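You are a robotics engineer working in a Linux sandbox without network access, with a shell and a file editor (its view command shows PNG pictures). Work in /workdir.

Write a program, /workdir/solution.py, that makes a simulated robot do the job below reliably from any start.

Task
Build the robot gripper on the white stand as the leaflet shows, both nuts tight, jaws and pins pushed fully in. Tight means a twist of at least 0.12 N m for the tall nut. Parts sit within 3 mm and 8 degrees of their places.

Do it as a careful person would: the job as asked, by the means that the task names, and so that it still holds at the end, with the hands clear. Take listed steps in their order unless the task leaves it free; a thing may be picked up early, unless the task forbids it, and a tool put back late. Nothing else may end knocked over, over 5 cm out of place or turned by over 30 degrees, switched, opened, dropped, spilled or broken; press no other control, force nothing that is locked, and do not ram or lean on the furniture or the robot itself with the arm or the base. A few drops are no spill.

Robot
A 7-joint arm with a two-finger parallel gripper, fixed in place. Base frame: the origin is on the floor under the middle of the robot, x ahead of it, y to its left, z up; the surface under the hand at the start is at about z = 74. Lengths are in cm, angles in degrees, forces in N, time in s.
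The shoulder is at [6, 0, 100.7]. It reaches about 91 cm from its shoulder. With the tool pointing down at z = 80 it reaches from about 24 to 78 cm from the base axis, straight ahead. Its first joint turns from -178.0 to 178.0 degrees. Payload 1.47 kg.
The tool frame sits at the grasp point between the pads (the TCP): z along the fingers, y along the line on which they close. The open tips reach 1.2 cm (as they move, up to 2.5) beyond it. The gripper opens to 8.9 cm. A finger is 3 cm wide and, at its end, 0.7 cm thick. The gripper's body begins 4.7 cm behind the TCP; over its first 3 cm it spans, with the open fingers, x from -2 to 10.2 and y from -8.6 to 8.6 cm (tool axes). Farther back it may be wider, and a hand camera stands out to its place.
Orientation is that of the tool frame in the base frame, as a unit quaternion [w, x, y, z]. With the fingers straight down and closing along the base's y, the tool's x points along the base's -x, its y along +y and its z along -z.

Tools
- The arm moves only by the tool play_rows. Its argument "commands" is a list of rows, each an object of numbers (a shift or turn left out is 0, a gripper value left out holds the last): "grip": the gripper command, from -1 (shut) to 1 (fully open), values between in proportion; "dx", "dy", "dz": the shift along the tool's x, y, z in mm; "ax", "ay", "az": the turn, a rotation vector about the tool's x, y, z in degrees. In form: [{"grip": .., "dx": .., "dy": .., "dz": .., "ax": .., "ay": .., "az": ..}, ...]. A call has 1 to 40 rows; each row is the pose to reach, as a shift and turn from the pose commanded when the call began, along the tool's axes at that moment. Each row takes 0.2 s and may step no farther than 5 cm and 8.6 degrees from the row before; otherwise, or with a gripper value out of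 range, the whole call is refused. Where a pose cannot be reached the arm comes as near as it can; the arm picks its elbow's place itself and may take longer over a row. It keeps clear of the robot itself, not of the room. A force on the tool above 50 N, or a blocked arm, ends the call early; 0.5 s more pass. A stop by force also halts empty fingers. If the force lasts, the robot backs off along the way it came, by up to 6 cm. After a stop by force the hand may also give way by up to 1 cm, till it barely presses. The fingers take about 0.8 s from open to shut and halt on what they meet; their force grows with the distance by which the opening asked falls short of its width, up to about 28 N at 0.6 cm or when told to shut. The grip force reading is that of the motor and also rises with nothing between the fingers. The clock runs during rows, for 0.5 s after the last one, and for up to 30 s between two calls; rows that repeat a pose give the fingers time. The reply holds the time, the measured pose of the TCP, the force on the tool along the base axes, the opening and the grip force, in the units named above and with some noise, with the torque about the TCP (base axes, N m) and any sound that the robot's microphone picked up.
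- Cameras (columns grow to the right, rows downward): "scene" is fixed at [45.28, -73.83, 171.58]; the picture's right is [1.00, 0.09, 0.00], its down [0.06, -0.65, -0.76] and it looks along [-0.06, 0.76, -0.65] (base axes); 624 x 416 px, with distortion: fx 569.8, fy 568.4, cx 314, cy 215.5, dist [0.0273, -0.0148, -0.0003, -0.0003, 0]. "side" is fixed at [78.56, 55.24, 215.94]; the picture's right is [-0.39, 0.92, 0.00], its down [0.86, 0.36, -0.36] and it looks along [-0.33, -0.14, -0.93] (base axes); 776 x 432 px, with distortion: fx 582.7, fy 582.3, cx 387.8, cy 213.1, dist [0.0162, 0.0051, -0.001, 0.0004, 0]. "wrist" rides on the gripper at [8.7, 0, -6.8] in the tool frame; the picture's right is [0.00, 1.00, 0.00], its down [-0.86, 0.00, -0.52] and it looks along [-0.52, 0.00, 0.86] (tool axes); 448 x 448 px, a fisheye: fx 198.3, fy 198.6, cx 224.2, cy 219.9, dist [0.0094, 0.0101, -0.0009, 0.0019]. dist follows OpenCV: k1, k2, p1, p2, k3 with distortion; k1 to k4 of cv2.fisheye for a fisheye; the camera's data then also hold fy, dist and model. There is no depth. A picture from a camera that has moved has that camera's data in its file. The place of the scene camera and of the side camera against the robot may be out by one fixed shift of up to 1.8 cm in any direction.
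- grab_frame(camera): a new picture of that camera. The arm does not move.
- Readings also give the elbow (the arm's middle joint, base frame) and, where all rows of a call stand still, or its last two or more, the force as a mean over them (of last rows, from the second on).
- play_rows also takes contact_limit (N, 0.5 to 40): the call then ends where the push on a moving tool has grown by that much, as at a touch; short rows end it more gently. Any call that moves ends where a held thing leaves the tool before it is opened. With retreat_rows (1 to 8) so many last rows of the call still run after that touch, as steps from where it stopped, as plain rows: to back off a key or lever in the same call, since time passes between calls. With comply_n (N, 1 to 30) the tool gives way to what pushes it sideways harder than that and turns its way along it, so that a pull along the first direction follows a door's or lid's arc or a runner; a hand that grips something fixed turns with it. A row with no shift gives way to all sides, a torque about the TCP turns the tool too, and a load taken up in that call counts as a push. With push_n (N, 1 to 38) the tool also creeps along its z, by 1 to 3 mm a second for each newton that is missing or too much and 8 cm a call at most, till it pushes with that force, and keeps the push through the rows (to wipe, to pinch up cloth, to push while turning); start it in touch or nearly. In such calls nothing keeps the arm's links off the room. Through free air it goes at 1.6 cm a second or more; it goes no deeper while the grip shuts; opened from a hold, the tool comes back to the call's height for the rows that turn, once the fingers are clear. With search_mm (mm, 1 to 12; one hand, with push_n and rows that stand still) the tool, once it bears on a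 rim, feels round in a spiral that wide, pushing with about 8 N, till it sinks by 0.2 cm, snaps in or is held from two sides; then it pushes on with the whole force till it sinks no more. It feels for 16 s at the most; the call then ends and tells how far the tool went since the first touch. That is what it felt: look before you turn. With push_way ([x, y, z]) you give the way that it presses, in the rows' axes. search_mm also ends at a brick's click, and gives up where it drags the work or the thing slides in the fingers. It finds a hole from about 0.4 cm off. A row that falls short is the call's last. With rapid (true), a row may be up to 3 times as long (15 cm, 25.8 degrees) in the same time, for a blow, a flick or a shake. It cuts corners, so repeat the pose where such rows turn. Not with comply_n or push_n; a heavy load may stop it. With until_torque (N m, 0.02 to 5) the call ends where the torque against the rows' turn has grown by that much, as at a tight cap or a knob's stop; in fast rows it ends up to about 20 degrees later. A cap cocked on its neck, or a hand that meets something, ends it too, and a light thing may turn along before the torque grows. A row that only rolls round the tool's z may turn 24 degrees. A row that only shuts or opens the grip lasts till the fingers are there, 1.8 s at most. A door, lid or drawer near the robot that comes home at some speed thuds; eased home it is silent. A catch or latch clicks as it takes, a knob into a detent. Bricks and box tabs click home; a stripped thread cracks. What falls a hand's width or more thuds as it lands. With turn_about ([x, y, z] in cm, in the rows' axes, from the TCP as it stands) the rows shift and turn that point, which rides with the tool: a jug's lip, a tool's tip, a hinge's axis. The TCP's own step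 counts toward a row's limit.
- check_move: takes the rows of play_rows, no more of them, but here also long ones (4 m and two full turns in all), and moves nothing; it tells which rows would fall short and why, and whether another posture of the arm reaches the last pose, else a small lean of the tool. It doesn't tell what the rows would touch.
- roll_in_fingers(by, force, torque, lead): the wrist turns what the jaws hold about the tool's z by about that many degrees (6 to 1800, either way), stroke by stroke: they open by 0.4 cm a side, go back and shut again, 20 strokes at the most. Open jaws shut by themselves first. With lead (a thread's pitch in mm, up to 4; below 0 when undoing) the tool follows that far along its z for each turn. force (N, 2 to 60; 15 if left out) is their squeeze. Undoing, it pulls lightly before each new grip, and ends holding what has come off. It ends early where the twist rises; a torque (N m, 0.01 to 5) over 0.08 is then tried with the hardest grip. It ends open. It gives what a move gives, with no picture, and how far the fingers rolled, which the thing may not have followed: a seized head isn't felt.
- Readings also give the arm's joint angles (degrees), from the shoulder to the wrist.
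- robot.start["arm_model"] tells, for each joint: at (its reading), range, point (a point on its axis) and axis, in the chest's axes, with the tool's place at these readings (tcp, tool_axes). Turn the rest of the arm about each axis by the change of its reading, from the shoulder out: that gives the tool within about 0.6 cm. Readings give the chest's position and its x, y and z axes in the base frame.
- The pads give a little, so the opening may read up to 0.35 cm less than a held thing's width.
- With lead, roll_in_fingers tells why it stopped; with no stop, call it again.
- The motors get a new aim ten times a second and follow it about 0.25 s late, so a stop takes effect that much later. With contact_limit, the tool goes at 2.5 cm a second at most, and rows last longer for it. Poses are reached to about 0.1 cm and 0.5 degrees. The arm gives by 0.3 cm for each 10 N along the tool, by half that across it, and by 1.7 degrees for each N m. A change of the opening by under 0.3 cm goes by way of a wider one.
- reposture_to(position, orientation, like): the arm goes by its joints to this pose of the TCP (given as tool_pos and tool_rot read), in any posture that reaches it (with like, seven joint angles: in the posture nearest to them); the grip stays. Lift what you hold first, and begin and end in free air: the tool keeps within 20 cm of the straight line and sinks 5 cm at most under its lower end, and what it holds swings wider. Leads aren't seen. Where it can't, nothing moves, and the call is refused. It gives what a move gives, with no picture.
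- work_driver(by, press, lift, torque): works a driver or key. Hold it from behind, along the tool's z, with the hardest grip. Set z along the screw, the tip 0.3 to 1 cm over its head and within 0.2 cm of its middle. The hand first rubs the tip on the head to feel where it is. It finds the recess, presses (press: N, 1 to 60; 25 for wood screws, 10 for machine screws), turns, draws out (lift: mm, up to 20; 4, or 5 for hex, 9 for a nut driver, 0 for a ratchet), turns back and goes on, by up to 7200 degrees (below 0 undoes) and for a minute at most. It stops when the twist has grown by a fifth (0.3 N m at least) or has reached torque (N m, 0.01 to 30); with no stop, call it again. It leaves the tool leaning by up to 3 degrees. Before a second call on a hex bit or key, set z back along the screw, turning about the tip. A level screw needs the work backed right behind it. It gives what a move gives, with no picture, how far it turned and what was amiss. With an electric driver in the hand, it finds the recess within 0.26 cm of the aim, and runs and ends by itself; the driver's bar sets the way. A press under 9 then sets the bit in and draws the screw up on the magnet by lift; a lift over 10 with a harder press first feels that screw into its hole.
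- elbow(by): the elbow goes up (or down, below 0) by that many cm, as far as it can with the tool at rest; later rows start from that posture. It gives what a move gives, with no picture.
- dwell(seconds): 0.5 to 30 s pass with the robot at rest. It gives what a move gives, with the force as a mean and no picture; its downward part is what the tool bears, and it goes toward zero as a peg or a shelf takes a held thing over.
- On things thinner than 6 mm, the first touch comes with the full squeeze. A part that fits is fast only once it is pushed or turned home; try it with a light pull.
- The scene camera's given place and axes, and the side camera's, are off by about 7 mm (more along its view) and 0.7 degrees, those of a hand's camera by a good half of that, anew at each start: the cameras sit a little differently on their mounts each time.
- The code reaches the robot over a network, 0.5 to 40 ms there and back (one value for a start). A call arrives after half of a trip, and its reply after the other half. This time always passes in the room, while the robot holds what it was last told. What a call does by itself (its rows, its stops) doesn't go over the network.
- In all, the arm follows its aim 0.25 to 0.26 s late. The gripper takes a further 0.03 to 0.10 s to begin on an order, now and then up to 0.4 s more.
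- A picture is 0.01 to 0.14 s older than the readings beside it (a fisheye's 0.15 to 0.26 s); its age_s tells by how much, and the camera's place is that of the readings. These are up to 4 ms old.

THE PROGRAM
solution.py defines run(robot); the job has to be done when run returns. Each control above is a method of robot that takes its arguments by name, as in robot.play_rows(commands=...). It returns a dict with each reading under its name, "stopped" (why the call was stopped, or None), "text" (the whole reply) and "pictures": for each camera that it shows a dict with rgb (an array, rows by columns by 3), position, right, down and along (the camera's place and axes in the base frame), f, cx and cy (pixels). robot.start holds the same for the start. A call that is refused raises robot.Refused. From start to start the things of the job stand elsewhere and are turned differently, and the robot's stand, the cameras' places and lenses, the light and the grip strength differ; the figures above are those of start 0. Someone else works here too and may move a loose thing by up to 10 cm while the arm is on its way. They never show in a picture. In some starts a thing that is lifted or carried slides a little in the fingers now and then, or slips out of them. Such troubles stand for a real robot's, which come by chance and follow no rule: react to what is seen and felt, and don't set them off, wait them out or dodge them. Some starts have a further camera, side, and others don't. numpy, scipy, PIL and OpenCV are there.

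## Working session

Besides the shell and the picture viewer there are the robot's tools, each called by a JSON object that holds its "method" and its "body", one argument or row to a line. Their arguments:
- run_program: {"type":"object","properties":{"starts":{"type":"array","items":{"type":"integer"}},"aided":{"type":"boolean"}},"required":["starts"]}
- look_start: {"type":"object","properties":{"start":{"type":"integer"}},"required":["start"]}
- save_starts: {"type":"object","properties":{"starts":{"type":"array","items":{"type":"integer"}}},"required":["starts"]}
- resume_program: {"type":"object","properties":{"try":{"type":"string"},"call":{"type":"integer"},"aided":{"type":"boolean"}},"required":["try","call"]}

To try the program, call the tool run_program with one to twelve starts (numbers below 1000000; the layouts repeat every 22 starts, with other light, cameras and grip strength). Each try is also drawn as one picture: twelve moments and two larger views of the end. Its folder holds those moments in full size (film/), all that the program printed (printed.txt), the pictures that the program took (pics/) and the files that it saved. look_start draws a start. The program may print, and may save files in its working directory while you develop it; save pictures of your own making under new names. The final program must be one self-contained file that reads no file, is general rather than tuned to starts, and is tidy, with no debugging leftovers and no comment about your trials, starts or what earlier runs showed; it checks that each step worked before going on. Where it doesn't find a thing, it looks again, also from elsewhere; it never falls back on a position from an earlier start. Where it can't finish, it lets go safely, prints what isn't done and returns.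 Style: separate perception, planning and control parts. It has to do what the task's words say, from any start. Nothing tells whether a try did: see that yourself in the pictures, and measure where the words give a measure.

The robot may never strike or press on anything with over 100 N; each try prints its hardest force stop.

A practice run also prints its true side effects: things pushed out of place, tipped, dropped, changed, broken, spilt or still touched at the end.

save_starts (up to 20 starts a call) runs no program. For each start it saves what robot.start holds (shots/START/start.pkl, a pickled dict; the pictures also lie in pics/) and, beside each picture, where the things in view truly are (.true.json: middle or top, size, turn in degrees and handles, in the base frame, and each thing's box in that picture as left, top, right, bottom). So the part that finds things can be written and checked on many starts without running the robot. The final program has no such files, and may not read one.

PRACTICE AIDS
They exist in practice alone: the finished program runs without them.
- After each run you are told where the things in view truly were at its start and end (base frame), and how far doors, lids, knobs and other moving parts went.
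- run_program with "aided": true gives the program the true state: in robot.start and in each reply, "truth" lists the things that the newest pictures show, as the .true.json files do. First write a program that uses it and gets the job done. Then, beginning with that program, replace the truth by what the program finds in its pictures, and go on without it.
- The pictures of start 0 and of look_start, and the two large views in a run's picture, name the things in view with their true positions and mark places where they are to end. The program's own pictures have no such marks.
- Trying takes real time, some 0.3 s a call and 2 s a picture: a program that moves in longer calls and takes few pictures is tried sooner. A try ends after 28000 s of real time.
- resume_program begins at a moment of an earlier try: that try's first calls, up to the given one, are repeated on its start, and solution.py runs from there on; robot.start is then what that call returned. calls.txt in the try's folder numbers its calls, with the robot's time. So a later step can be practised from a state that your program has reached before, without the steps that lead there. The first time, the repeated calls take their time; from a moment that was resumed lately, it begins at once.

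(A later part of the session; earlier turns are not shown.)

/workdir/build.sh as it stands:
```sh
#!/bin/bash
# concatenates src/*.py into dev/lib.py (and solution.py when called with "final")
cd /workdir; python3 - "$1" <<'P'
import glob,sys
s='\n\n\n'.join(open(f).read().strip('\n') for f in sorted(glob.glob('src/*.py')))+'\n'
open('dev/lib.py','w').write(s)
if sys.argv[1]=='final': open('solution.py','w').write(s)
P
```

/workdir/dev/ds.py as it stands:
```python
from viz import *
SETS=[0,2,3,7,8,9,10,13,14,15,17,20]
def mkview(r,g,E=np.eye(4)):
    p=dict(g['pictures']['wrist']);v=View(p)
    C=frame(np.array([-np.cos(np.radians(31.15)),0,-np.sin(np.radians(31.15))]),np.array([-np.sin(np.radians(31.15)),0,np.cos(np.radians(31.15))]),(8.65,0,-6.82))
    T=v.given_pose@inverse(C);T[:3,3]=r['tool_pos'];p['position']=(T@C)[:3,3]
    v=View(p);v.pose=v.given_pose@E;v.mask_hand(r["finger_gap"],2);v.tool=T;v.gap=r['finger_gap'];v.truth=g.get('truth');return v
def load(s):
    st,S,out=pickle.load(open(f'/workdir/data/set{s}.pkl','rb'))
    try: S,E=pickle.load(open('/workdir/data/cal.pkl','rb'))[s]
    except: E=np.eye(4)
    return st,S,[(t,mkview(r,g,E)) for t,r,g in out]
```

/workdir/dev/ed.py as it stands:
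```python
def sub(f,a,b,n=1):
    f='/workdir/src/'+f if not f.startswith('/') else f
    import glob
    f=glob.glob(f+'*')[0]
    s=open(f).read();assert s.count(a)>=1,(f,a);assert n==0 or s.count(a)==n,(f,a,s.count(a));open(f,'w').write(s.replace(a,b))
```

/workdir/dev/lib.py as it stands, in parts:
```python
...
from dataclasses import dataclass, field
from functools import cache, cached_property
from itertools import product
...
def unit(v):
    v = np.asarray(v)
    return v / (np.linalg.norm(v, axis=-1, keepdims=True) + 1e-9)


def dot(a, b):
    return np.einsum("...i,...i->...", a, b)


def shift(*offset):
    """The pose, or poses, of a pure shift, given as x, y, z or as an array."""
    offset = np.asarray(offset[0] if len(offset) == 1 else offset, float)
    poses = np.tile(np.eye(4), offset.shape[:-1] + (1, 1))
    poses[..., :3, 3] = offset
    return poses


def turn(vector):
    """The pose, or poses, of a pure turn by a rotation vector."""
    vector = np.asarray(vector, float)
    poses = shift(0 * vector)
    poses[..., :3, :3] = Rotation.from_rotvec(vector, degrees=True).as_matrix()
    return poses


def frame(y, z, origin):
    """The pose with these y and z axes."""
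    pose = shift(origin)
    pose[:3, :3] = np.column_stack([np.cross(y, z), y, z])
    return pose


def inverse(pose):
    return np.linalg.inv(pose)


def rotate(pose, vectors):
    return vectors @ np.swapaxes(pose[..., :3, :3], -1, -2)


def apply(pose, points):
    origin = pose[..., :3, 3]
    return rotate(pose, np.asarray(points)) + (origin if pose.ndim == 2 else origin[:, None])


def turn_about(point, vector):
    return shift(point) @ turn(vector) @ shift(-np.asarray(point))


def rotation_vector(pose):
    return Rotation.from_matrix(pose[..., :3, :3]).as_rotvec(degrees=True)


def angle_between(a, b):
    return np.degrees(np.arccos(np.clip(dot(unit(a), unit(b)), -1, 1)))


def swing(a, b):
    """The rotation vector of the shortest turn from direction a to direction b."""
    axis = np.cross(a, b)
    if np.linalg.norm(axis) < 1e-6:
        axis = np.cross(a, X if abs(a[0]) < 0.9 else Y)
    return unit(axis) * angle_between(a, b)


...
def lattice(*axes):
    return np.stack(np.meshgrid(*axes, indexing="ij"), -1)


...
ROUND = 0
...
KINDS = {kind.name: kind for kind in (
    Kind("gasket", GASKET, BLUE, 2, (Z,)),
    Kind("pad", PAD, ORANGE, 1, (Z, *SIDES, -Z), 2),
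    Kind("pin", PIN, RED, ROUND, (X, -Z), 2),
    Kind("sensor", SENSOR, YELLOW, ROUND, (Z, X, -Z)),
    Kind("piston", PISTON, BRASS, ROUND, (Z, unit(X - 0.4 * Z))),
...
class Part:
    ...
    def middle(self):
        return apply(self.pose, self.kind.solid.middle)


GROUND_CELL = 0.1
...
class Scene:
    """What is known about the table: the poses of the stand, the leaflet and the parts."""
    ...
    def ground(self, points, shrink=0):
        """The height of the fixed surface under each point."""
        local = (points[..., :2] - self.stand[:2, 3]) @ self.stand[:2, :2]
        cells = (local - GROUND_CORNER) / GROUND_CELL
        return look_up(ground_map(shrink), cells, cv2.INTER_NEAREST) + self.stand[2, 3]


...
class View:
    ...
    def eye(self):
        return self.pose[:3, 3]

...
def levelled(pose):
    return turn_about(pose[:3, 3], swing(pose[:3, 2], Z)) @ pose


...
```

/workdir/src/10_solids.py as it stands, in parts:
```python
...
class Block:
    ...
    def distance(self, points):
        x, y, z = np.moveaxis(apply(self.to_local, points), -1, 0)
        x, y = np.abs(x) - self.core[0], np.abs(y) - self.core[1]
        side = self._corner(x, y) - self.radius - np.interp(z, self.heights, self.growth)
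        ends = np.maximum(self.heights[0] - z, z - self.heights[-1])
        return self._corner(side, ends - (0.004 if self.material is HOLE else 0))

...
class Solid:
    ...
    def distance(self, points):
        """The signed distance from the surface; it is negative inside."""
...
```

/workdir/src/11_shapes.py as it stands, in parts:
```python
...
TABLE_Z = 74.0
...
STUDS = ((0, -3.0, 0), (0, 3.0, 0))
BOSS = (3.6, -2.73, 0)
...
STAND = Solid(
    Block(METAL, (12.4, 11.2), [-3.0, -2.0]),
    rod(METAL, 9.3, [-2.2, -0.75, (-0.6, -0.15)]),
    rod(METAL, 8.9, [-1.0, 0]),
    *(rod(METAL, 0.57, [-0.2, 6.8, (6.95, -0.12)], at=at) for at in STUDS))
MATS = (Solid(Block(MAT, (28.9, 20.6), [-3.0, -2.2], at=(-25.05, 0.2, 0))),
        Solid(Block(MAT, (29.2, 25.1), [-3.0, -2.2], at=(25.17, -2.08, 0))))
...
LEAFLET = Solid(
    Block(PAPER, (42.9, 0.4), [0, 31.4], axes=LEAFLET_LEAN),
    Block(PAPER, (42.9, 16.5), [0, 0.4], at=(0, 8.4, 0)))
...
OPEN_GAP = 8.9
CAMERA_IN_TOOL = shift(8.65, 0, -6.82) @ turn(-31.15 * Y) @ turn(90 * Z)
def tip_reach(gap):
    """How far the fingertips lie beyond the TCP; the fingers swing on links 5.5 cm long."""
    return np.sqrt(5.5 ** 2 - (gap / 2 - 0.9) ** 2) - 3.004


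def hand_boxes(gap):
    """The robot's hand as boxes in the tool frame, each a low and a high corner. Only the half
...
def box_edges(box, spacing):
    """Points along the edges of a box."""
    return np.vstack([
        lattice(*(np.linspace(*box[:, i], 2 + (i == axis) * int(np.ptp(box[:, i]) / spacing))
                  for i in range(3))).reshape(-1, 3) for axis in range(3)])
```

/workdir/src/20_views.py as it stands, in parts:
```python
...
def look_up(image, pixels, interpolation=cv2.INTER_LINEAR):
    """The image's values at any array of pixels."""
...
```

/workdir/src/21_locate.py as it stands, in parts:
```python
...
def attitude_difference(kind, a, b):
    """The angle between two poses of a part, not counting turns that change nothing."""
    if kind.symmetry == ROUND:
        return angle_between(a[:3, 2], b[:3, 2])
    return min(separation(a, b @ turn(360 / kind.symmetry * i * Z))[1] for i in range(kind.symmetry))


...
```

```bash
cd /workdir
sed -i 's/- 3.004$/- 2.97/' src/11_shapes.py
cat > src/30_kinematics.py <<'E'
# ======================================================================================
# Planning
# ======================================================================================

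class Kinematics:
    """The arm's geometry, and its posture with the elbow on top for any pose of the tool."""

    def __init__(self, start):
        model, chest = start["arm_model"], np.array(start["chest position"])
        self.first_joints, self.limits = np.array(model["at"]), np.array(model["range"])
        self.points, self.axes = model["point"] + chest, unit(model["axis"])
        self.first_tool = frame(*unit(model["tool_axes"])[1:], model["tcp"] + chest)
        self.shoulder = self.points[1]
        upright = [link[0] for link in self._links(np.zeros((1, 7)))]
        elbow, wrist = (apply(upright[i], self.points[i]) for i in (3, 5))
        tool = upright[-1] @ self.first_tool
        self.upper_arm, self.forearm = (complex(z, x) for x, _, z in (elbow - self.shoulder,
                                                                      wrist - elbow))
        self.hand, self.hinge_in_tool = tool[:3, 3] - wrist, tool[1, :3]

    def _links(self, joints):
        link = np.eye(4)
        for point, axis, angles in zip(self.points, self.axes, (joints - self.first_joints).T):
            link = link @ turn_about(point, angles[:, None] * axis)
            yield link

    def tool_poses(self, joints):
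        return list(self._links(joints))[-1] @ self.first_tool

    def postures(self, poses):
        """The joint angles for each pose, and how awkward they are (infinite if out of reach)."""
        def angle_about(axis, a, b):
            return np.arctan2(dot(np.cross(a, b), axis), dot(a, b))

        z = poses[..., :3, 2]
        flange = poses[..., :3, 3] - self.hand[2] * z - self.shoulder
        hinge = unit(np.cross(Z, flange))
        upper, lower = self.upper_arm, self.forearm
        for _ in range(6):
            wrist = flange - self.hand[0] * unit(np.cross(hinge, z))
            out = unit(wrist * (1, 1, 0))
            side = np.cross(Z, out)
            target = wrist[..., 2] + 1j * dot(wrist, out)
            stretch = (abs(target) ** 2 - abs(upper) ** 2 - abs(lower) ** 2) / abs(2 * upper * lower)
            bend = np.arccos(np.clip(stretch, -1, 1)) + np.angle(upper / lower)
            lean = np.angle(target / (upper + lower * np.exp(1j * bend)))
            along = np.cos(lean + bend)[..., None] * Z + np.sin(lean + bend)[..., None] * out
            wanted = unit(np.cross(along, z))
            miss = wanted * np.sign(dot(wanted, side))[..., None] - hinge
            hinge = unit(hinge + 0.8 * miss)
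        joints = np.degrees([np.arctan2(out[..., 1], out[..., 0]), lean, 0 * lean, bend,
                             angle_about(along, side, hinge), angle_about(hinge, along, z),
                             angle_about(z, hinge, poses[..., :3, :3] @ self.hinge_in_tool)])
        strain = (3 * np.maximum(stretch, 0) ** 10 + 0.5 * (joints[6] / 170) ** 4
                  + (joints[4] / 80) ** 4 + (np.maximum(25 - abs(joints[5]), 0) / 15) ** 2)
        joints = np.moveaxis(joints, 0, -1)
        reached = (np.all((joints > self.limits[:, 0] + 4) & (joints < self.limits[:, 1] - 4), -1)
                   & (stretch < 0.97) & (dot(miss, miss) < 0.002))
        return joints, np.where(reached, strain, np.inf)


def box_distance(points, low, high):
    """The signed distance of points from a box."""
    outside = np.maximum(low - points, points - high)
    return np.linalg.norm(np.maximum(outside, 0), axis=-1) + np.minimum(outside.max(-1), 0)


@cache
def hand_points(gap, spacing, boxes=None):
    """Points on the edges of the hand, or of its first few boxes."""
    half = np.vstack([box_edges(box, spacing) for box in hand_boxes(gap)[:boxes]])
    return np.unique(np.vstack([half, half * (1, -1, 1)]), axis=0)


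FLIGHT_HEIGHT = TABLE_Z + 7.5
FLIGHT_MARGIN = 1.6
BODY_MARGINS = np.float32([0, 0, 0, 0.15, 0.2, 0.3, 0.3, 0.6, 0.6, 0.6, 1.0])[:, None]


class Obstacles:
    """How far the hand keeps from the known things, leaving some parts out of account."""

    def __init__(self, scene, *without):
        self.scene = scene
        self.things = [thing for thing in scene.things(*without) if thing[0] not in MATS]
        small = [thing for thing in self.things if thing[0] is not LEAFLET]
        self.clouds = [apply(pose, solid.points).astype(np.float32) for solid, pose in small]
        self.middles = np.array([apply(pose, solid.middle) for solid, pose in small])
        self.reaches = np.array([solid.reach for solid, _ in small])

    def in_free_air(self, tools, points):
        """For each pose of the tool, whether these points of its frame are well clear of all."""
        points = apply(tools, points)
        free = points[..., 2].min(-1) > FLIGHT_HEIGHT
        for solid, pose in self.things:
            if apply(pose, solid.middle)[2] + solid.reach + FLIGHT_MARGIN > FLIGHT_HEIGHT:
                local = apply(inverse(pose), points[free])
                distances = (solid.distance(local) - 1.5 if solid is LEAFLET
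                             else box_distance(local, solid.low, solid.high))
                free[free] = distances.min(-1) > FLIGHT_MARGIN
        return free

    def clearance(self, tool, gap):
        """The hand's distance from the nearest thing, up to 1 cm; the ground counts for the
        hand's body only."""
        low, high = np.moveaxis(hand_boxes(gap)[:, :, None], 1, 0)
        to_tool = inverse(tool).astype(np.float32)

        def distances(points):
            local = apply(to_tool, points)
            local[:, 1] = np.abs(local[:, 1])
            return (box_distance(local, low, high) - BODY_MARGINS).min(0)

        body = hand_points(round(gap, 1), 2.5)
        body = apply(tool, body[body[:, 2] < -2])
        least = min(1.0, (body[:, 2] - np.minimum(self.scene.ground(body), TABLE_Z + 1)).min() - 0.5,
                    LEAFLET.distance(apply(inverse(self.scene.leaflet), body)).min() - 1.5)
        for index in np.flatnonzero(distances(self.middles) - self.reaches < least):
            if least > 0:
                least = min(least, distances(self.clouds[index]).min())
        return least


def raised(pose, height):
    """The pose, lifted to a height if it lies below that."""
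    return shift(0, 0, max(0, height - pose[2, 3])) @ pose


def joint_path_is_free(kinematics, obstacles, begin, end, points):
    count = 2 + int(np.abs((end - begin) * (1, 1, 1, 1, 0.5, 0.5, 0.2)).max() / 2)
    return obstacles.in_free_air(kinematics.tool_poses(np.linspace(begin, end, count)), points).all()


def flight_height(kinematics, obstacles, begin, end, points):
    """The least height at which the joints can swing the tool from over one pose to over
    another, or None."""
    for height in min(begin[2, 3], end[2, 3]) + np.arange(0, 30, 1.5):
        joints, strain = kinematics.postures(np.array([raised(begin, height), raised(end, height)]))
        if np.isfinite(strain[1]) and joint_path_is_free(kinematics, obstacles, *joints, points):
            return height
    return None


DOWN = turn(180 * Y)


def survey_poses(kinematics, stand):
    """Poses in two rows high over the table, from which the hand's camera sees all of it."""
    columns = np.linspace(-38, 38, 5)
    poses = [stand @ shift(x, y, 20) @ turn(yaw * Z) @ DOWN
             for xs, y, yaw in ((columns, -5, 90), (columns[::-1], 6, -90)) for x in xs]
    for pose in poses:
        out = (pose[:3, 3] - kinematics.shoulder) * (1, 1, 0)
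        pose = shift(unit(out) * np.clip(np.linalg.norm(out), 30, 66) - out) @ pose
        choices = pose @ turn(np.array([0, 25, -25])[:, None] * Z)
        yield choices[(kinematics.postures(choices)[1] + (0, 0.2, 0.2)).argmin()]


def viewpoints(kinematics, obstacles, target, slant=30, count=3, distance=16.5):
    """Poses of the tool from which its camera looks at a point from several sides, as nearly
    as may be at this distance and at this angle from the vertical."""
    outward = unit(np.cross(target - kinematics.shoulder, Z))
    yaw, lean, farther = lattice(np.arange(0, 360, 15), (0, 12, 24, 34), (0, 1.5, 3, 6, 10, 14)
                                 ).reshape(-1, 3, 1).transpose(1, 0, 2)
    sight = apply(CAMERA_IN_TOOL, (distance + farther) * Z)
    poses = (shift(target) @ turn(lean * outward) @ turn(yaw * Z) @ DOWN @ turn((30 - slant) * Y)
             @ shift(-sight))
    joints, strain = kinematics.postures(poses)
    costs = strain + 0.02 * lean[:, 0] + 0.12 * farther[:, 0]
    within = np.isfinite(costs)
    costs[within] += np.where(obstacles.in_free_air(shift(0, 0, -0.4) @ poses[within],
                                                    hand_points(OPEN_GAP, 4.0)), 0, np.inf)
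    eyes = apply(poses, CAMERA_IN_TOOL[None, :3, 3])[:, 0] - target
    wanted = 1.7 * max(slant, 15) * np.sin(np.pi / max(count, 2))
    chosen = []
    while len(chosen) < count and np.isfinite(costs.min()):
        chosen.append(costs.argmin())
        costs += 6 * np.maximum(1 - angle_between(eyes, eyes[chosen[-1]]) / wanted, 0)
    return poses[sorted(chosen, key=lambda index: joints[index, 6])]
E
cat > src/31_grasps.py <<'E'
PAD_HALF_WIDTH = 1.5


@dataclass
class Grip:
    """Two opposite faces of a part: the ends, along one axis, of a box in the part's frame."""
    axis: int
    low: tuple
    high: tuple
    cost: float = 0.0


GRIPS = {
    "adapter": [Grip(0, (-2.8, -2.9, 0), (2.8, 2.9, 1.0)), Grip(1, (-1.5, -4.2, 0), (1.5, 4.2, 1.0), 3)],
    "gasket": [Grip(0, (-2.4, -3.3, 0), (2.4, 3.3, 0.2)), Grip(1, (-1.8, -3.9, 0), (1.8, 3.9, 0.2), 1)],
    "housing": [Grip(0, (-2.4, -3.3, 0), (2.4, 3.3, 3.6)), Grip(1, (-1.8, -3.9, 0), (1.8, 3.9, 3.6), 1)],
    "sensor": [Grip(1, (0, -0.74, 1.9), (0, 0.74, 4.15))],
    "spring": [Grip(1, (0, -1.5, 0), (0, 1.5, 1.55))],
    "piston": [Grip(1, (0, -0.59, 1.0), (0, 0.59, 3.25)), Grip(1, (0, -1.59, 0.15), (0, 1.59, 0.9), 2)],
    "guide": [Grip(1, (-4.3, -1.58, 0.6), (4.3, 1.58, 1.9)), Grip(1, (-1.8, -3.9, 0), (1.8, 3.9, 0.6), 1)],
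    "nut": [Grip(1, (0, -0.8, 1.2), (0, 0.8, 2.52))],
    "jaw": [Grip(1, (-1.7, -1.1, 1.35), (1.7, 1.1, 2.25)), Grip(0, (-1.7, -1.1, 0), (1.7, 1.1, 2.25), 1),
            Grip(1, (-0.6, -0.6, 2.25), (0.6, 0.6, 3.8), 1), Grip(0, (-0.6, -0.6, 2.25), (0.6, 0.6, 3.8), 1)],
    "finger": [Grip(1, (-1.1, -1.05, 0), (0.2, 1.05, 4.6)), Grip(0, (-1.1, -1.05, 0), (1.1, 1.05, 2.6), 0.5)],
    "pin": [Grip(1, (0, -0.69, 2.5), (0, 0.69, 3.95))],
    "pad": [Grip(axis, (-1.2, -1.1, 0), (0.8, 1.1, 2.0), cost) for axis, cost in ((1, 0), (0, 1), (2, 1))]}


@cache
def grasps(kind):
    """The ways to hold a part: tool poses in its frame, widths held and costs."""
    poses, widths, costs = map(np.concatenate, zip(*(
        grasps_by(kind.solid, grip, pitch) for grip in GRIPS[kind.name] for pitch in range(0, 360, 15))))
    return np.vstack([poses, poses @ turn(180 * Z)]), np.tile(widths, 2), np.tile(costs, 2)


def grasps_by(solid, grip, pitch):
    """The grasps by one grip that come from one direction. A grasp is the cheaper, the farther
    the pads reach over the faces and the nearer they hold to the part's middle."""
    low, high = np.array(grip.low), np.array(grip.high)
    width, centre = (high - low)[grip.axis], (low + high) / 2
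    base = frame(np.eye(3)[grip.axis], -X if grip.axis == 2 else -Z, centre) @ turn(pitch * Y)
    face = lattice(*(np.linspace(a, b, 1 + 14 * (b > a and i != grip.axis))
                     for i, (a, b) in enumerate(zip(low, high)))).reshape(-1, 3)
    x, _, z = apply(inverse(base), face).T
    depths = np.r_[np.arange(z.max(), z.min() + 0.15, -max(0.15, np.ptp(z) / 11)), z.max() + (0.3, 0.55)]
    offset, depth = lattice(np.arange(-6, 7) * 0.4, depths).reshape(-1, 2).T
    inside = np.minimum(PAD_HALF_WIDTH - np.abs(x - offset[:, None]), depth[:, None] - z)
    shares = (inside > 0.02) / np.maximum((inside > 0.02).sum(1, keepdims=True), 1)
    spread = np.sqrt(np.abs(shares @ (x * x + z * z) - (shares @ x) ** 2 - (shares @ z) ** 2))
    bite = inside.max(1)
    costs = (grip.cost + 0.6 / np.clip(bite, 0.05, 1.3) + 0.2 / np.clip(spread, 0.02, 0.8)
             + 0.3 * np.abs(shares @ x) + 0.15 * np.abs(offset) + 0.1 * (depth - shares @ z))
    origins = offset[:, None] * X + (depth - tip_reach(width))[:, None] * Z
    good = (bite >= min(0.4, solid.high[2] - 0.01)) & (spread > 0.13)
    points = apply(inverse(base), solid.points[:700])
    points[:, 1] = np.abs(points[:, 1])
    points = points[(points[:, 1] > width / 2 + 0.05) | (points[:, 2] < origins[:, 2].max() - 4)]
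    for gap in (width, min(width + 1.2, OPEN_GAP)):
        for box in hand_boxes(gap)[[0, 2, 6]]:
            good[good] = box_distance(points - origins[good, None], *box).min(1, initial=1) > 0.15
    return base @ shift(origins[good]), np.full(good.sum(), width), costs[good]


def equivalents(kind, pose):
    """The poses in which a part fills the same space. For a round part, the first has a level y."""
    if kind.symmetry == ROUND and abs(pose[2, 2]) < 0.9999:
        pose = frame(unit(np.cross(Z, pose[:3, 2])), pose[:3, 2], pose[:3, 3])
    return pose @ turn(np.linspace(0, 360, kind.symmetry or 24, endpoint=False)[:, None] * Z)


STEEPEST_LEAN = 62
BACK_OFF = 3.5


@dataclass
class Hold:
    """The hand at a part: the poses of both, the width held and the opening to come or go with."""
    part: np.ndarray
    tool: np.ndarray
    width: float
    opening: float
    cost: float


class Site:
    """A place where a part is taken or left, in any one of some poses. With the part the hand
    moves along a way (a vector that points away); without it, along its fingers."""

    def __init__(self, kinematics, obstacles, kind, poses, way=4 * Z, steepest=STEEPEST_LEAN):
        self.kinematics, self.obstacles, self.poses, self.way = kinematics, obstacles, poses, way
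        self.grasps, self.widths, self.grasp_costs = grasps(kind)
        self.holds = {}
        leans = np.degrees(np.arccos(np.clip(-self.grasps[:, :3, 2] @ poses[:, 2, :3].T, -1, 1)))
        self.costs = np.full(leans.shape, np.inf)
        for width in np.unique(self.widths):
            rows, columns = np.nonzero((leans <= steepest) & (self.widths == width)[:, None])
            for at in np.array_split(np.arange(len(rows)), 1 + len(rows) // 2000) if len(rows) else ():
                index = rows[at], columns[at]
                self.costs[index] = ((leans[index] / 40) ** 2 + leans[index] / 60
                                     + self._rough_costs(poses[index[1]] @ self.grasps[index[0]], width))

    def _rough_costs(self, tools, width):
        """What reach and the ground under the fingertips add to the cost."""
        tips = apply(tools, lattice((-1.55, 0, 1.55), np.outer((1, -1), width / 2 + np.array([0, 0.7])).ravel(),
                                    [tip_reach(width)]).reshape(-1, 3))
        heights = (tips[..., 2] - self.obstacles.scene.ground(tips)).min(1)
        costs = np.where(heights > -0.03, 6 * np.maximum(0.2 - heights, 0), np.inf)
        costs[np.isfinite(costs)] += self.kinematics.postures(tools[np.isfinite(costs)])[1]
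        return costs

    def hold(self, index):
        """The best hold with one of the grasps, or None if the hand has no room for it."""
        if index not in self.holds:
            best = None
            for column in np.argsort(self.costs[index]):
                if self.costs[index, column] >= (best.cost - 0.05 if best else np.inf):
                    break
                hold = self._fit_hand(index, column)
                if hold and (best is None or hold.cost < best.cost):
                    best = hold
            self.holds[index] = best
        return self.holds[index]

    def _fit_hand(self, index, column):
        tool, width = self.poses[column] @ self.grasps[index], self.widths[index]

        def room(poses, gap, least):
            for pose in poses:
                if least > 0.05:
                    least = min(least, self.obstacles.clearance(pose, gap))
            return least

        def price(least, opening):
            return 0.12 / least + 0.35 / (opening - width) - 0.5 if least > 0.05 else np.inf

        carried = shift(np.linspace(0, 1, 4)[:, None] * self.way) @ tool
        withdrawn = tool @ shift(-np.linspace(0, BACK_OFF, 3)[:, None] * Z)
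        shut = room(carried, width, 0.5)
        openings = np.unique(np.minimum(width + np.array([0.5, 0.8, 1.3]), OPEN_GAP))
        cost, opening = min((price(room(withdrawn, gap, shut), gap), gap) for gap in openings)
        if cost == np.inf or np.isinf(self.kinematics.postures(np.array([carried[-1], withdrawn[-1]]))[1]).any():
            return None
        return Hold(self.poses[column], tool, width, opening, self.costs[index, column] + cost)


@dataclass
class Transfer:
    take: Hold
    leave: Hold
    cost: float


def plan_transfer(source, target, limit=np.inf):
    """The cheapest way to bring a part from one site to another in one grasp, or None."""
    bounds = source.grasp_costs + source.costs.min(1) + target.costs.min(1)
    best = None
    for index in np.argsort(bounds)[:400]:
        if bounds[index] >= limit - 0.1:
            break
        if source.hold(index) and target.hold(index):
            cost = source.grasp_costs[index] + source.hold(index).cost + target.hold(index).cost
            if cost < limit:
                best, limit = Transfer(source.hold(index), target.hold(index), cost), cost
    return best


def free_spots(kinematics, scene, part, count):
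    """Level places with room all round, within easy reach and away from the table's edge."""
    spots = apply(scene.stand, lattice(np.arange(-40, 41, 1.5), np.arange(-10, 12, 1.5), [0]).reshape(-1, 3))
    patch = lattice(*[np.linspace(-1, 1, 15) * (part.kind.solid.reach + 0.7)] * 2, [0]).reshape(-1, 3)
    heights = scene.ground(spots[:, None] + rotate(scene.stand, patch), -2)
    spots[:, 2] = heights.max(1)
    spots = spots[np.ptp(heights, axis=1) < 0.05]
    room = np.min([solid.distance(apply(inverse(pose), spots + Z)) - 4 * (solid in (STAND, LEAFLET))
                   for solid, pose in scene.things(part) if solid not in MATS], axis=0)
    reach = np.linalg.norm((spots - kinematics.shoulder)[:, :2], axis=1)
    merits = (np.minimum(room - part.kind.solid.reach, 5) - ((reach - 51) / 9) ** 2
              - 0.01 * np.linalg.norm(spots - scene.stand[:3, 3], axis=1))
    for _ in range(count):
        spot = spots[merits.argmax()]
        merits[np.linalg.norm(spots - spot, axis=1) < 8] = -np.inf
        yield spot


def resting_poses(kind, rest, spot, stand):
    """Poses of a part that lies on a spot with one direction up, turned in all ways."""
    attitude = turn(swing(rest, Z)) @ shift(-kind.solid.middle)
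    attitude = shift(0, 0, -apply(attitude, kind.solid.points)[:, 2].min()) @ attitude
    yaws = rotation_vector(stand)[2] + np.arange(0, 360, 30)
    return shift(spot) @ turn(yaws[:, None] * Z) @ attitude
E
cat > src/32_steps.py <<'E'
@dataclass(eq=False)
class Step:
    """One step of the leaflet: a part goes to its seat, which is given in the frame of the part
    that an earlier step has fitted, or else in the stand's."""
    title: str
    kind: str
    seat: np.ndarray
    travel: float                  # from where the part may first touch to where it is let go
    support: str = None
    way: tuple = (0, 0, -1)        # the direction in which it goes in
    push: float = 8.0
    drop: float = 0.0              # how far from its seat it is let go
    screwed: bool = False
    slant: float = 42              # from how far off the vertical the result is best seen

    def seat_in(self, scene):
        return self._base(scene) @ self.seat

    def way_in(self, scene):
        return rotate(self._base(scene), np.array(self.way, float))

    def _base(self, scene):
        return levelled(scene.fitted[self.support].pose) if self.support else scene.stand


HALF_TURN = turn(180 * Z)
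PIN_SEAT = shift(0, 1.45, 0.85) @ turn(90 * X)
STEPS = (
    Step("adapter plate", "adapter", shift(0, 0, 0), 6.95),
    Step("gasket", "gasket", shift(0, 0, 1.0), 5.95, push=5),
    Step("housing", "housing", shift(0, 0, 1.2), 5.75),
    Step("sensor", "sensor", shift(BOSS) @ shift(0, 0, 0.25), 1.9, "housing"),
    Step("spring", "spring", shift(0, 0, 0.5), 0.7, "housing", push=0, drop=2.4, slant=18),
    Step("piston", "piston", shift(0, 0, 2.05), 1.55, "housing", push=4, slant=25),
    Step("jaw guide", "guide", shift(0, 0, 4.8), 2.15),
    Step("front nut", "nut", shift(STUDS[0]) @ shift(0, 0, 5.4), 1.55, screwed=True),
    Step("back nut", "nut", shift(STUDS[1]) @ shift(0, 0, 5.4), 1.55, screwed=True),
    Step("right jaw", "jaw", shift(2.3, 0, 0.62), 3.7, "jaw guide", (-1, 0, 0), 14),
    Step("left jaw", "jaw", shift(-2.3, 0, 0.62) @ HALF_TURN, 3.7, "jaw guide", (1, 0, 0), 14),
    Step("right finger", "finger", shift(0, 0, 2.25), 1.75, "right jaw", push=12),
    Step("left finger", "finger", shift(0, 0, 2.25), 1.75, "left jaw", push=12),
    Step("right pin", "pin", PIN_SEAT, 2.5, "right finger", (0, 1, 0), 14),
    Step("left pin", "pin", HALF_TURN @ PIN_SEAT, 2.5, "left finger", (0, -1, 0), 14),
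    Step("right pad", "pad", shift(-0.45, 0, 4.6), 1.7, "right finger", push=14),
    Step("left pad", "pad", shift(-0.45, 0, 4.6), 1.7, "left finger", push=14))

REGRASP_COST = 2.0


@dataclass
class Move:
    """What to do next: a part's transfer, to its seat or only to a better place on the table."""
    part: Part
    transfer: Transfer
    final: bool


class Planner:
    def __init__(self, kinematics, scene):
        self.kinematics, self.scene = kinematics, scene

    def next_move(self, step, part):
        """The move that brings a step's part to its seat, or else one that prepares for that."""
        for other in self._lying_on(part):
            if transfer := self._set_aside(other):
                return Move(other, transfer, False)
        source, seat = self._source(part), self._seat(step, part)
        direct = plan_transfer(source, seat)
        if direct and direct.cost < 3 * REGRASP_COST:
            return Move(part, direct, True)
        if transfer := self._set_ready(part, source, seat, direct.cost - REGRASP_COST if direct else np.inf):
            return Move(part, transfer, False)
        if direct:
            return Move(part, direct, True)
        neighbours = sorted(self.scene.loose(), key=lambda other: np.linalg.norm(other.middle - part.middle))
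        for other in neighbours[:4]:
            if np.linalg.norm(other.middle - part.middle) < 12 and (transfer := self._set_aside(other)):
                return Move(other, transfer, False)
        return None

    def _site(self, part, poses, **options):
        return Site(self.kinematics, Obstacles(self.scene, part), part.kind, poses, **options)

    def _source(self, part):
        return self._site(part, equivalents(part.kind, part.pose))

    def _seat(self, step, part):
        way = step.way_in(self.scene)
        poses = equivalents(part.kind, shift(-step.drop * way) @ step.seat_in(self.scene))
        return self._site(part, poses, way=-(step.travel + 1) * way,
                          steepest=1 if step.screwed else 50)

    def _set_ready(self, part, source, seat, limit):
        """A transfer to a place from which the part goes to its seat for less than a limit."""
        for spot in free_spots(self.kinematics, self.scene, part, 2):
            poses = resting_poses(part.kind, part.kind.rests[0], spot, self.scene.stand)
            for _ in range(3):
                choices = poses if part.kind.rests[0][2] else np.vstack([equivalents(part.kind, pose)[::2] for pose in poses])
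                first = plan_transfer(source, self._site(part, choices), limit + REGRASP_COST)
                if not first:
                    break
                if plan_transfer(self._site(part, equivalents(part.kind, first.leave.part)), seat, limit):
                    return first
                poses = poses[[attitude_difference(part.kind, pose, first.leave.part) > 40 for pose in poses]]
                if not len(poses):
                    break
        return None

    def _set_aside(self, part):
        """A transfer to a free spot that leaves the part as nearly upright as one grasp can."""
        source, kind = self._source(part), part.kind
        rests = sorted(kind.rests, key=lambda rest: -rest @ kind.rests[0])
        for rest, spot in product(rests, list(free_spots(self.kinematics, self.scene, part, 2))):
            poses = resting_poses(kind, rest, spot, self.scene.stand)
            if abs(rest[2]) < 1:
                poses = np.vstack([equivalents(kind, pose)[::1 if kind.symmetry else 12] for pose in poses])
            if transfer := plan_transfer(source, self._site(part, poses)):
                return transfer
        return None

    def _lying_on(self, part):
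        """The loose parts that lifting this one would upset."""
        points = apply(part.pose, part.kind.solid.points[:300]) + np.arange(0.5, 5, 0.5)[:, None, None] * Z
        return [other for other in self.scene.loose() if other is not part
                and other.kind.solid.distance(apply(inverse(other.pose), points)).min() < -0.08
                and other.middle[2] > part.middle[2] - 0.5]
E
cd dev; python3 - <<'E'
from ed import sub
sub('12_','''    pose: np.ndarray = None      # None while it is held or has not been found
    fitted: bool = False
''','''    pose: np.ndarray = None      # None while it is held or has not been found
''')
sub('12_','''        Part(kind) for kind in KINDS.values() for _ in range(kind.count)])

    def things(self, without=None):''','''        Part(kind) for kind in KINDS.values() for _ in range(kind.count)])
    fitted: dict = field(default_factory=dict)     # the parts on the stand, by their steps' titles

    def loose(self):
        return [part for part in self.parts
                if part.pose is not None and part not in self.fitted.values()]

    def things(self, *without):''')
sub('12_','part is not without]','part not in without]')
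E
cd ..; ./build.sh; cat > dev/t4.py <<'E'
from t1 import *
def nominal(sc,step,p):p.pose=step.seat_in(sc);sc.fitted[step.title]=p
def desc(m):
    t=m.transfer;G=inverse(t.take.part)@t.take.tool
    return f"{'' if m.final else '*'}{m.part.kind.name} c{t.cost:.1f} w{t.take.width:.1f} l{angle_between(t.take.tool[:3,2],-Z):.0f}/{angle_between(t.leave.tool[:3,2],-Z):.0f}"+(f" o{t.take.opening-t.take.width:.1f}/{t.leave.opening-t.take.width:.1f} tip{apply(G,Z*tip_reach(t.take.width))}" if V else '')
if __name__=='__main__':
  V=len(sys.argv)==2
  for s in map(int,sys.argv[1:]):
    st=pickle.load(open(f'../shots/{s}/start.pkl','rb'));K=Kinematics(st)
    stand,L,g,poses=pickle.load(open(f'../data/scene{s}.pkl','rb'));sc=Scene(stand,L)
    for p,T in zip(sc.parts,poses):p.pose=T
    P=Planner(K,sc);out=[];t0=time.time()
    for step in STEPS:
        c=[p for p in sc.loose() if p.kind.name==step.kind]
        if not c:nominal(sc,step,sc.parts[-1]);continue
        p=c[0]
        for i in range(4):
            t=time.time();m=P.next_move(step,p);t=time.time()-t
            if m is None:out.append(f'{step.title} NONE {t:.0f}s');break
            if V or not m.final or m.transfer.cost>5 or t>4:out.append(desc(m)+f' {t:.1f}s')
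            if m.final:break
            m.part.pose=m.transfer.leave.part
        nominal(sc,step,p)
    print(s,f'{time.time()-t0:.0f}s',('\n' if V else ' | ').join(out),flush=True)
E
cd dev; python3 - <<'E'
from viz import *
st=pickle.load(open('../shots/0/start.pkl','rb'));K=Kinematics(st)
q=np.array([[20,10,0,100,30,60,50],[-30,40,0,70,-50,40,-120],[0,5,0,150,10,-30,10.]]);print(K.postures(K.tool_poses(q)))
for k in KINDS.values():t=time.time();print(k.name,len(grasps(k)[0]),len(k.solid.points),round(time.time()-t,2),end='; ')
E
python3 t4.py 10
```

```text
(array([[  19.99,   10.  ,    0.  ,  100.  ,   30.  ,   60.  ,   50.  ],
       [ -30.  ,   40.01,    0.  ,   69.98,  -49.99,   40.01, -120.01],
       [  -0.03,    5.  ,    0.  ,  150.  ,    9.97,  -29.99,   10.02]]), array([0.02, 0.34, 0.  ]))
gasket 8948 1348 0.1; pad 18616 1285 0.06; pin 1888 433 0.02; sensor 2804 606 0.02; piston 1594 1130 0.13; nut 1640 842 0.02; housing 7248 2754 0.22; guide 4586 3006 0.21; adapter 9444 1726 0.08; finger 12844 1437 0.07; spring 2004 1160 0.02; jaw 13498 1527 0.47; 10 190s adapter c1.3 w5.6 l0/0 o1.3/1.3 tip[0.  0.  0.3] 0.5s
*gasket c7.5 w7.8 l21/0 o1.1/1.1 tip[-0.  0.  0.] 21.5s
*gasket c5.7 w4.8 l0/0 o1.3/1.3 tip[ 0.  0. -0.] 7.6s
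*gasket c5.7 w4.8 l0/0 o1.3/1.3 tip[ 0. -0. -0.] 7.3s
*gasket c5.7 w4.8 l0/0 o1.3/1.3 tip[ 0. -0. -0.] 7.3s
housing c1.0 w4.8 l9/0 o1.3/1.3 tip[0.   0.   2.29] 0.2s
sensor c1.5 w1.5 l0/0 o1.3/1.3 tip[ 0.8  -0.    2.31] 13.0s
spring c3.0 w3.0 l18/0 o1.3/1.3 tip[-0.   0.   0.9] 41.3s
piston c1.1 w1.2 l0/0 o1.3/1.3 tip[ 0.   -0.    2.02] 14.1s
guide c2.6 w3.2 l6/0 o1.3/1.3 tip[2.4 0.  0.9] 12.2s
nut c1.6 w1.6 l0/0 o1.3/1.3 tip[ 0.   -0.    1.65] 28.2s
nut c1.5 w1.6 l0/0 o1.3/1.3 tip[ 0.4 -0.   0.9] 14.9s
jaw c1.6 w2.2 l0/0 o1.3/1.3 tip[ 0.4  -0.    1.65] 5.2s
jaw c1.8 w2.2 l0/0 o1.3/1.3 tip[0.4  0.   1.65] 8.4s
finger c0.9 w2.1 l0/0 o1.3/1.3 tip[-0.45 -0.    2.51] 0.1s
*finger c6.0 w2.1 l30/60 o1.3/1.3 tip[-0.12 -0.    2.03] 0.3s
finger c0.9 w2.1 l0/0 o1.3/1.3 tip[-0.45  0.    2.51] 0.1s
pin c3.1 w1.4 l0/15 o1.3/1.3 tip[-0.55 -0.    4.42] 2.6s
*pin c8.1 w1.4 l30/30 o0.5/1.3 tip[0.15 0.   2.85] 3.0s
pin c3.3 w1.4 l0/15 o1.3/1.3 tip[-0.55 -0.    4.43] 2.2s
pad c0.9 w2.2 l0/0 o1.3/1.3 tip[-0.2  -0.    0.55] 0.1s
pad c1.1 w2.2 l0/0 o1.3/1.3 tip[-0.2  -0.    1.09] 0.0s
```

```bash
cd /workdir/dev; python3 - <<'E'
from ed import sub
import re
s=open('../src/30_kinematics.py').read()
a=s.index('class Obstacles:');b=s.index('def raised(')
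s=s[:a]+'''class Obstacles:
    """How far the hand keeps from the known things, leaving some parts out of account."""

    def __init__(self, scene, *without):
        self.scene = scene
        self.things = [thing for thing in scene.things(*without) if thing[0] not in MATS]

    @cached_property
    def cloud(self):
        return np.vstack([apply(pose, solid.points) for solid, pose in self.things
                          if solid is not LEAFLET]).astype(np.float32)

    @cached_property
    def _cubes(self):
        """The middles of the 1 cm cubes that hold points of the cloud, and each point's cube."""
        cells = np.round(self.cloud)
        _, first, cubes = np.unique(cells @ (1e6, 1e3, 1), return_index=True, return_inverse=True)
        return cells[first], cubes

    def skyline(self, around):
        """A function that gives the height of the topmost surface at points near a place."""
        heights = np.zeros((240, 240), np.float32)

        def cells(points):
            return (points[..., :2] - around[:2]) / GROUND_CELL + len(heights) / 2

        columns, rows = np.clip(np.round(cells(self.cloud)), 0, len(heights) - 1).astype(int).T
        np.maximum.at(heights, (rows, columns), self.cloud[:, 2] + 0.08)
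        heights = cv2.morphologyEx(heights, cv2.MORPH_CLOSE, np.ones((5, 5), np.uint8))
        return lambda points: np.maximum(look_up(heights, cells(points), cv2.INTER_NEAREST),
                                         self.scene.ground(points))

    def in_free_air(self, tools, points):
        """For each pose of the tool, whether these points of its frame are well clear of all."""
        points = apply(tools, points)
        free = points[..., 2].min(-1) > FLIGHT_HEIGHT
        for solid, pose in self.things:
            if apply(pose, solid.middle)[2] + solid.reach + FLIGHT_MARGIN > FLIGHT_HEIGHT:
                local = apply(inverse(pose), points[free])
                distances = (solid.distance(local) - 1.5 if solid is LEAFLET
                             else box_distance(local, solid.low, solid.high))
                free[free] = distances.min(-1) > FLIGHT_MARGIN
        return free

    def clearance(self, tool, gap, sweep=0.0):
        """The hand's distance from the nearest thing, up to AMPLE_ROOM, as it moves back along
        its fingers by a sweep. The table counts for the hand's body only."""
        low, high = np.moveaxis(hand_boxes(gap)[:, :, None], 1, 0)
        low[..., 2] -= sweep
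        to_tool = inverse(tool).astype(np.float32)

        def distances(points):
            local = apply(to_tool, points)
            local[:, 1] = np.abs(local[:, 1])
            return (box_distance(local, low, high) - BODY_MARGINS).min(0)

        middles, cubes = self._cubes
        near = np.linalg.norm(middles - apply(tool, -6 * Z), axis=1) < 14
        near[near] = distances(middles[near]) < AMPLE_ROOM + 0.87
        body = hand_points(OPEN_GAP, 3.0)
        body = apply(tool, body[body[:, 2] < -4.6])
        return min(distances(self.cloud[near[cubes]]).min(initial=AMPLE_ROOM),
                   body[:, 2].min() - TABLE_Z - 1.3,
                   LEAFLET.blocks[0].distance(apply(inverse(self.scene.leaflet), body)).min() - 1.8)


'''+s[b:]
s=s.replace('FLIGHT_MARGIN = 1.6\n','FLIGHT_MARGIN = 1.6\nAMPLE_ROOM = 0.4\n')
s=s.replace('''def hand_points(gap, spacing, boxes=None):
    """Points on the edges of the hand, or of its first few boxes."""''','''def hand_points(gap, spacing):
    """Points on the edges of the hand."""''').replace('hand_boxes(gap)[:boxes]','hand_boxes(gap)')
open('../src/30_kinematics.py','w').write(s)
s=open('../src/31_grasps.py').read()
a=s.index('class Site:');b=s.index('@dataclass\nclass Transfer')
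s=s[:a]+'''class Site:
    """A place where a part is taken or left, in any one of some poses. With the part the hand
    moves along a way (a vector that points away); without it, along its fingers."""

    def __init__(self, kinematics, obstacles, kind, poses, way=4 * Z, steepest=STEEPEST_LEAN):
        self.kinematics, self.obstacles, self.poses, self.way = kinematics, obstacles, poses, way
        self.grasps, self.widths, self.grasp_costs = grasps(kind)
        self.skyline = obstacles.skyline(apply(poses[0], kind.solid.middle))
        self.holds = {}
        leans = np.degrees(np.arccos(np.clip(-self.grasps[:, :3, 2] @ poses[:, 2, :3].T, -1, 1)))
        self.costs = np.full(leans.shape, np.inf)
        for width in np.unique(self.widths):
            pairs = np.argwhere((leans <= steepest) & (self.widths == width)[:, None])
            for first in range(0, len(pairs), 2000):
                grasp, pose = pairs[first:first + 2000].T
                self.costs[grasp, pose] = self._rough_costs(poses[pose] @ self.grasps[grasp], width)
        self.costs += (leans / 40) ** 2 + leans / 60

    def _rough_costs(self, tools, width):
        """What reach and the things under the fingertips add to the cost."""
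        sides = width / 2 + np.array([0.1, 0.65])
        tips = lattice(np.linspace(-1.55, 1.55, 7), np.r_[sides, -sides], [tip_reach(width)])
        tips = apply(tools, tips.reshape(-1, 3))
        heights = (tips[..., 2] - self.skyline(tips)).min(1)
        costs = np.where(heights > -0.03, 6 * np.maximum(0.2 - heights, 0), np.inf)
        costs[np.isfinite(costs)] += self.kinematics.postures(tools[np.isfinite(costs)])[1]
        return costs

    def hold(self, grasp):
        """A good hold with one of the grasps, or None if the hand has no room for it."""
        if grasp not in self.holds:
            holds = []
            for pose in np.argsort(self.costs[grasp]):
                least = min([hold.cost for hold in holds], default=np.inf)
                if self.costs[grasp, pose] + 0.15 * len(holds) >= least:
                    break
                holds += filter(None, [self._fit_hand(grasp, pose)])
            self.holds[grasp] = min(holds, key=lambda hold: hold.cost, default=None)
        return self.holds[grasp]

    def _fit_hand(self, grasp, pose):
        tool, width = self.poses[pose] @ self.grasps[grasp], self.widths[grasp]
        shut = AMPLE_ROOM
        for share in np.linspace(0, 1, 3):
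            shut = min(shut, self.obstacles.clearance(shift(share * self.way) @ tool, width))
            if shut < LEAST_ROOM:
                return None
        prices = []
        for opening in np.unique(np.minimum(width + np.array([0.5, 0.8, 1.3]), OPEN_GAP))[::-1]:
            room = min(shut, self.obstacles.clearance(tool, opening, BACK_OFF))
            if room >= LEAST_ROOM:
                prices.append((0.12 / room + 0.35 / (opening - width) - 0.56, opening))
            if room == shut:
                break
        ends = np.array([shift(self.way) @ tool, tool @ shift(-BACK_OFF * Z)])
        if not prices or np.isinf(self.kinematics.postures(ends)[1]).any():
            return None
        price, opening = min(prices)
        return Hold(self.poses[pose], tool, width, opening, self.costs[grasp, pose] + price)


'''+s[b:]
s=s.replace('BACK_OFF = 3.5\n','BACK_OFF = 3.5\nLEAST_ROOM = 0.05\n')
s=s.replace('''    best = None
    for index in np.argsort(bounds)[:400]:
        if bounds[index] >= limit - 0.1:
            break
        if source.hold(index) and target.hold(index):
            cost = source.grasp_costs[index] + source.hold(index).cost + target.hold(index).cost
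            if cost < limit:
                best, limit = Transfer(source.hold(index), target.hold(index), cost), cost
    return best''','''    best, slack = None, 0.0
    for grasp in np.argsort(bounds)[:400]:
        if bounds[grasp] + slack >= limit:
            break
        if (take := source.hold(grasp)) and (leave := target.hold(grasp)):
            cost = source.grasp_costs[grasp] + take.cost + leave.cost
            slack += 0.05
            if cost < limit:
                best, limit = Transfer(take, leave, cost), cost
    return best''')
s=s.replace('''    return np.vstack([poses, poses @ turn(180 * Z)]), np.tile(widths, 2), np.tile(costs, 2)''','''    poses = np.vstack([poses, poses @ turn(180 * Z)]).astype(np.float32)
    return poses, np.tile(widths, 2), np.tile(costs - costs.min(), 2)''')
s=s.replace('@cache\ndef grasps(kind)','@lru_cache(maxsize=2)\ndef grasps(kind)')
open('../src/31_grasps.py','w').write(s)
sub('00_','import cache, cached_property','import cache, cached_property, lru_cache')
sub('32_','5.95, push=5)','5.7, push=0, drop=0.25)')
sub('32_','direct.cost < 3 * REGRASP_COST','direct.cost < 2.5 * REGRASP_COST')
E
cd ..; ./build.sh; cd dev; python3 t4.py 10 | cut -c1-90;  (python3 t4.py 0 2 3 7 8 9 > /tmp/a.txt &  python3 t4.py 13 14 15 17 20 > /tmp/b.txt; wait); cat /tmp/a.txt /tmp/b.txt
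```

```text
10 5s adapter c0.5 w5.6 l0/0 o1.3/1.3 tip[-0.  -0.   0.3] 0.4s
gasket c6.0 w7.8 l6/15 o1.1/1.1 tip[0.05 0.   0.28] 0.5s
housing c0.2 w4.8 l9/0 o1.3/1.3 tip[0.   0.   2.29] 0.2s
sensor c0.6 w1.5 l0/0 o1.3/1.3 tip[0.8  0.   2.31] 0.2s
spring c2.2 w3.0 l18/0 o1.3/1.3 tip[-0.    0.    1.05] 0.2s
piston c0.2 w1.2 l0/0 o1.3/1.3 tip[0.   0.   2.02] 0.3s
guide c1.9 w3.2 l6/0 o0.8/0.8 tip[2.  0.  0.9] 0.8s
nut c0.6 w1.6 l0/0 o1.3/1.3 tip[-0.4  0.   0.9] 0.3s
nut c0.4 w1.6 l0/0 o1.3/1.3 tip[ 0.4 -0.   0.9] 0.1s
jaw c0.8 w2.2 l0/0 o1.3/1.3 tip[0.4  0.   1.65] 0.5s
jaw c1.0 w2.2 l0/0 o1.3/1.3 tip[-0.4  -0.    1.65] 0.2s
finger c0.1 w2.1 l0/0 o1.3/1.3 tip[-0.45 -0.    2.51] 0.1s
*finger c5.3 w2.1 l30/60 o1.3/1.3 tip[-0.12  0.    2.03] 0.3s
finger c0.1 w2.1 l0/0 o1.3/1.3 tip[-0.45  0.    2.51] 0.0s
pin c2.0 w1.4 l0/15 o1.3/1.3 tip[-0.55 -0.    4.43] 0.1s
*pin c7.1 w1.4 l30/30 o0.5/1.3 tip[-0.15 -0.    2.85] 0.4s
pin c2.3 w1.4 l0/15 o1.3/1.3 tip[-0.55  0.    4.43] 0.1s
pad c0.1 w2.2 l0/0 o1.3/1.3 tip[-0.2  -0.    0.55] 0.1s
pad c0.3 w2.2 l0/0 o1.3/1.3 tip[-0.2  -0.    1.09] 0.0s
0 6s gasket c6.4 w7.8 l2/15 0.5s | *finger c5.1 w2.2 l30/60 0.3s | *pin c1.8 w1.4 l4/0 0.2s | *pad c3.4 w2.0 l28/30 1.6s | *pad c6.5 w2.0 l30/60 0.3s
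2 5s *nut c4.3 w1.6 l30/30 0.4s | *nut c0.6 w1.6 l0/0 0.5s | *nut c0.6 w1.6 l0/0 0.5s | *nut c0.6 w1.6 l0/0 0.5s | *pin c2.2 w1.4 l0/0 0.2s | *pin c2.3 w1.4 l1/15 0.5s
3 7s gasket c5.9 w7.8 l2/15 0.4s | *spring c4.2 w3.0 l0/45 1.1s | *spring c6.3 w3.0 l30/60 0.2s | *pin c1.4 w1.4 l0/0 0.2s | *pad c3.6 w2.2 l30/45 0.8s | *pad c4.7 w2.2 l30/60 0.2s
7 9s *guide c0.1 w3.2 l6/0 1.0s | *sensor c1.1 w1.5 l0/0 0.4s | *sensor c6.4 w1.5 l45/45 0.4s | *pin c9.2 w1.4 l45/45 0.4s | *pin c0.5 w1.4 l0/0 0.4s | *pin c0.1 w1.4 l0/0 0.4s | *pin c0.1 w1.4 l0/0 0.4s | *pin c0.1 w1.4 l0/0 0.4s | *pad c4.8 w2.2 l30/60 1.2s | *pad c4.8 w2.2 l30/60 0.2s | *pad c3.5 w2.0 l30/30 0.8s
8 6s *pad c1.9 w2.2 l15/15 0.9s | jaw guide NONE 0s | *finger c1.1 w2.2 l13/0 2.3s | *finger c5.6 w2.2 l60/30 0.3s
9 5s *pad c3.4 w2.0 l31/30 1.5s | *pad c5.7 w2.0 l60/30 0.5s
13 5s gasket c5.7 w7.8 l21/0 0.4s | *pin c2.7 w1.4 l30/0 0.4s | *pad c0.0 w2.2 l0/0 0.8s | *pad c5.2 w2.2 l30/60 0.2s
14 9s *finger c1.4 w2.1 l6/0 5.2s | *finger c4.5 w2.1 l30/60 0.3s
15 7s *adapter c4.5 w8.4 l11/0 0.9s | gasket c7.4 w7.8 l2/15 0.5s | *finger c0.2 w2.1 l0/0 0.9s | *finger c5.0 w2.1 l45/45 0.3s | left pin NONE 0s | *pad c0.0 w2.2 l0/0 0.9s | *pad c6.6 w2.2 l30/60 0.2s
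17 4s *pin c4.7 w1.4 l38/15 0.8s | *pin c3.6 w1.4 l15/15 0.6s
20 5s gasket c5.0 w7.8 l19/0 0.4s | *finger c5.4 w2.2 l30/60 0.3s | *pin c1.4 w1.4 l0/0 0.2s | *pin c1.8 w1.4 l0/0 0.2s
```

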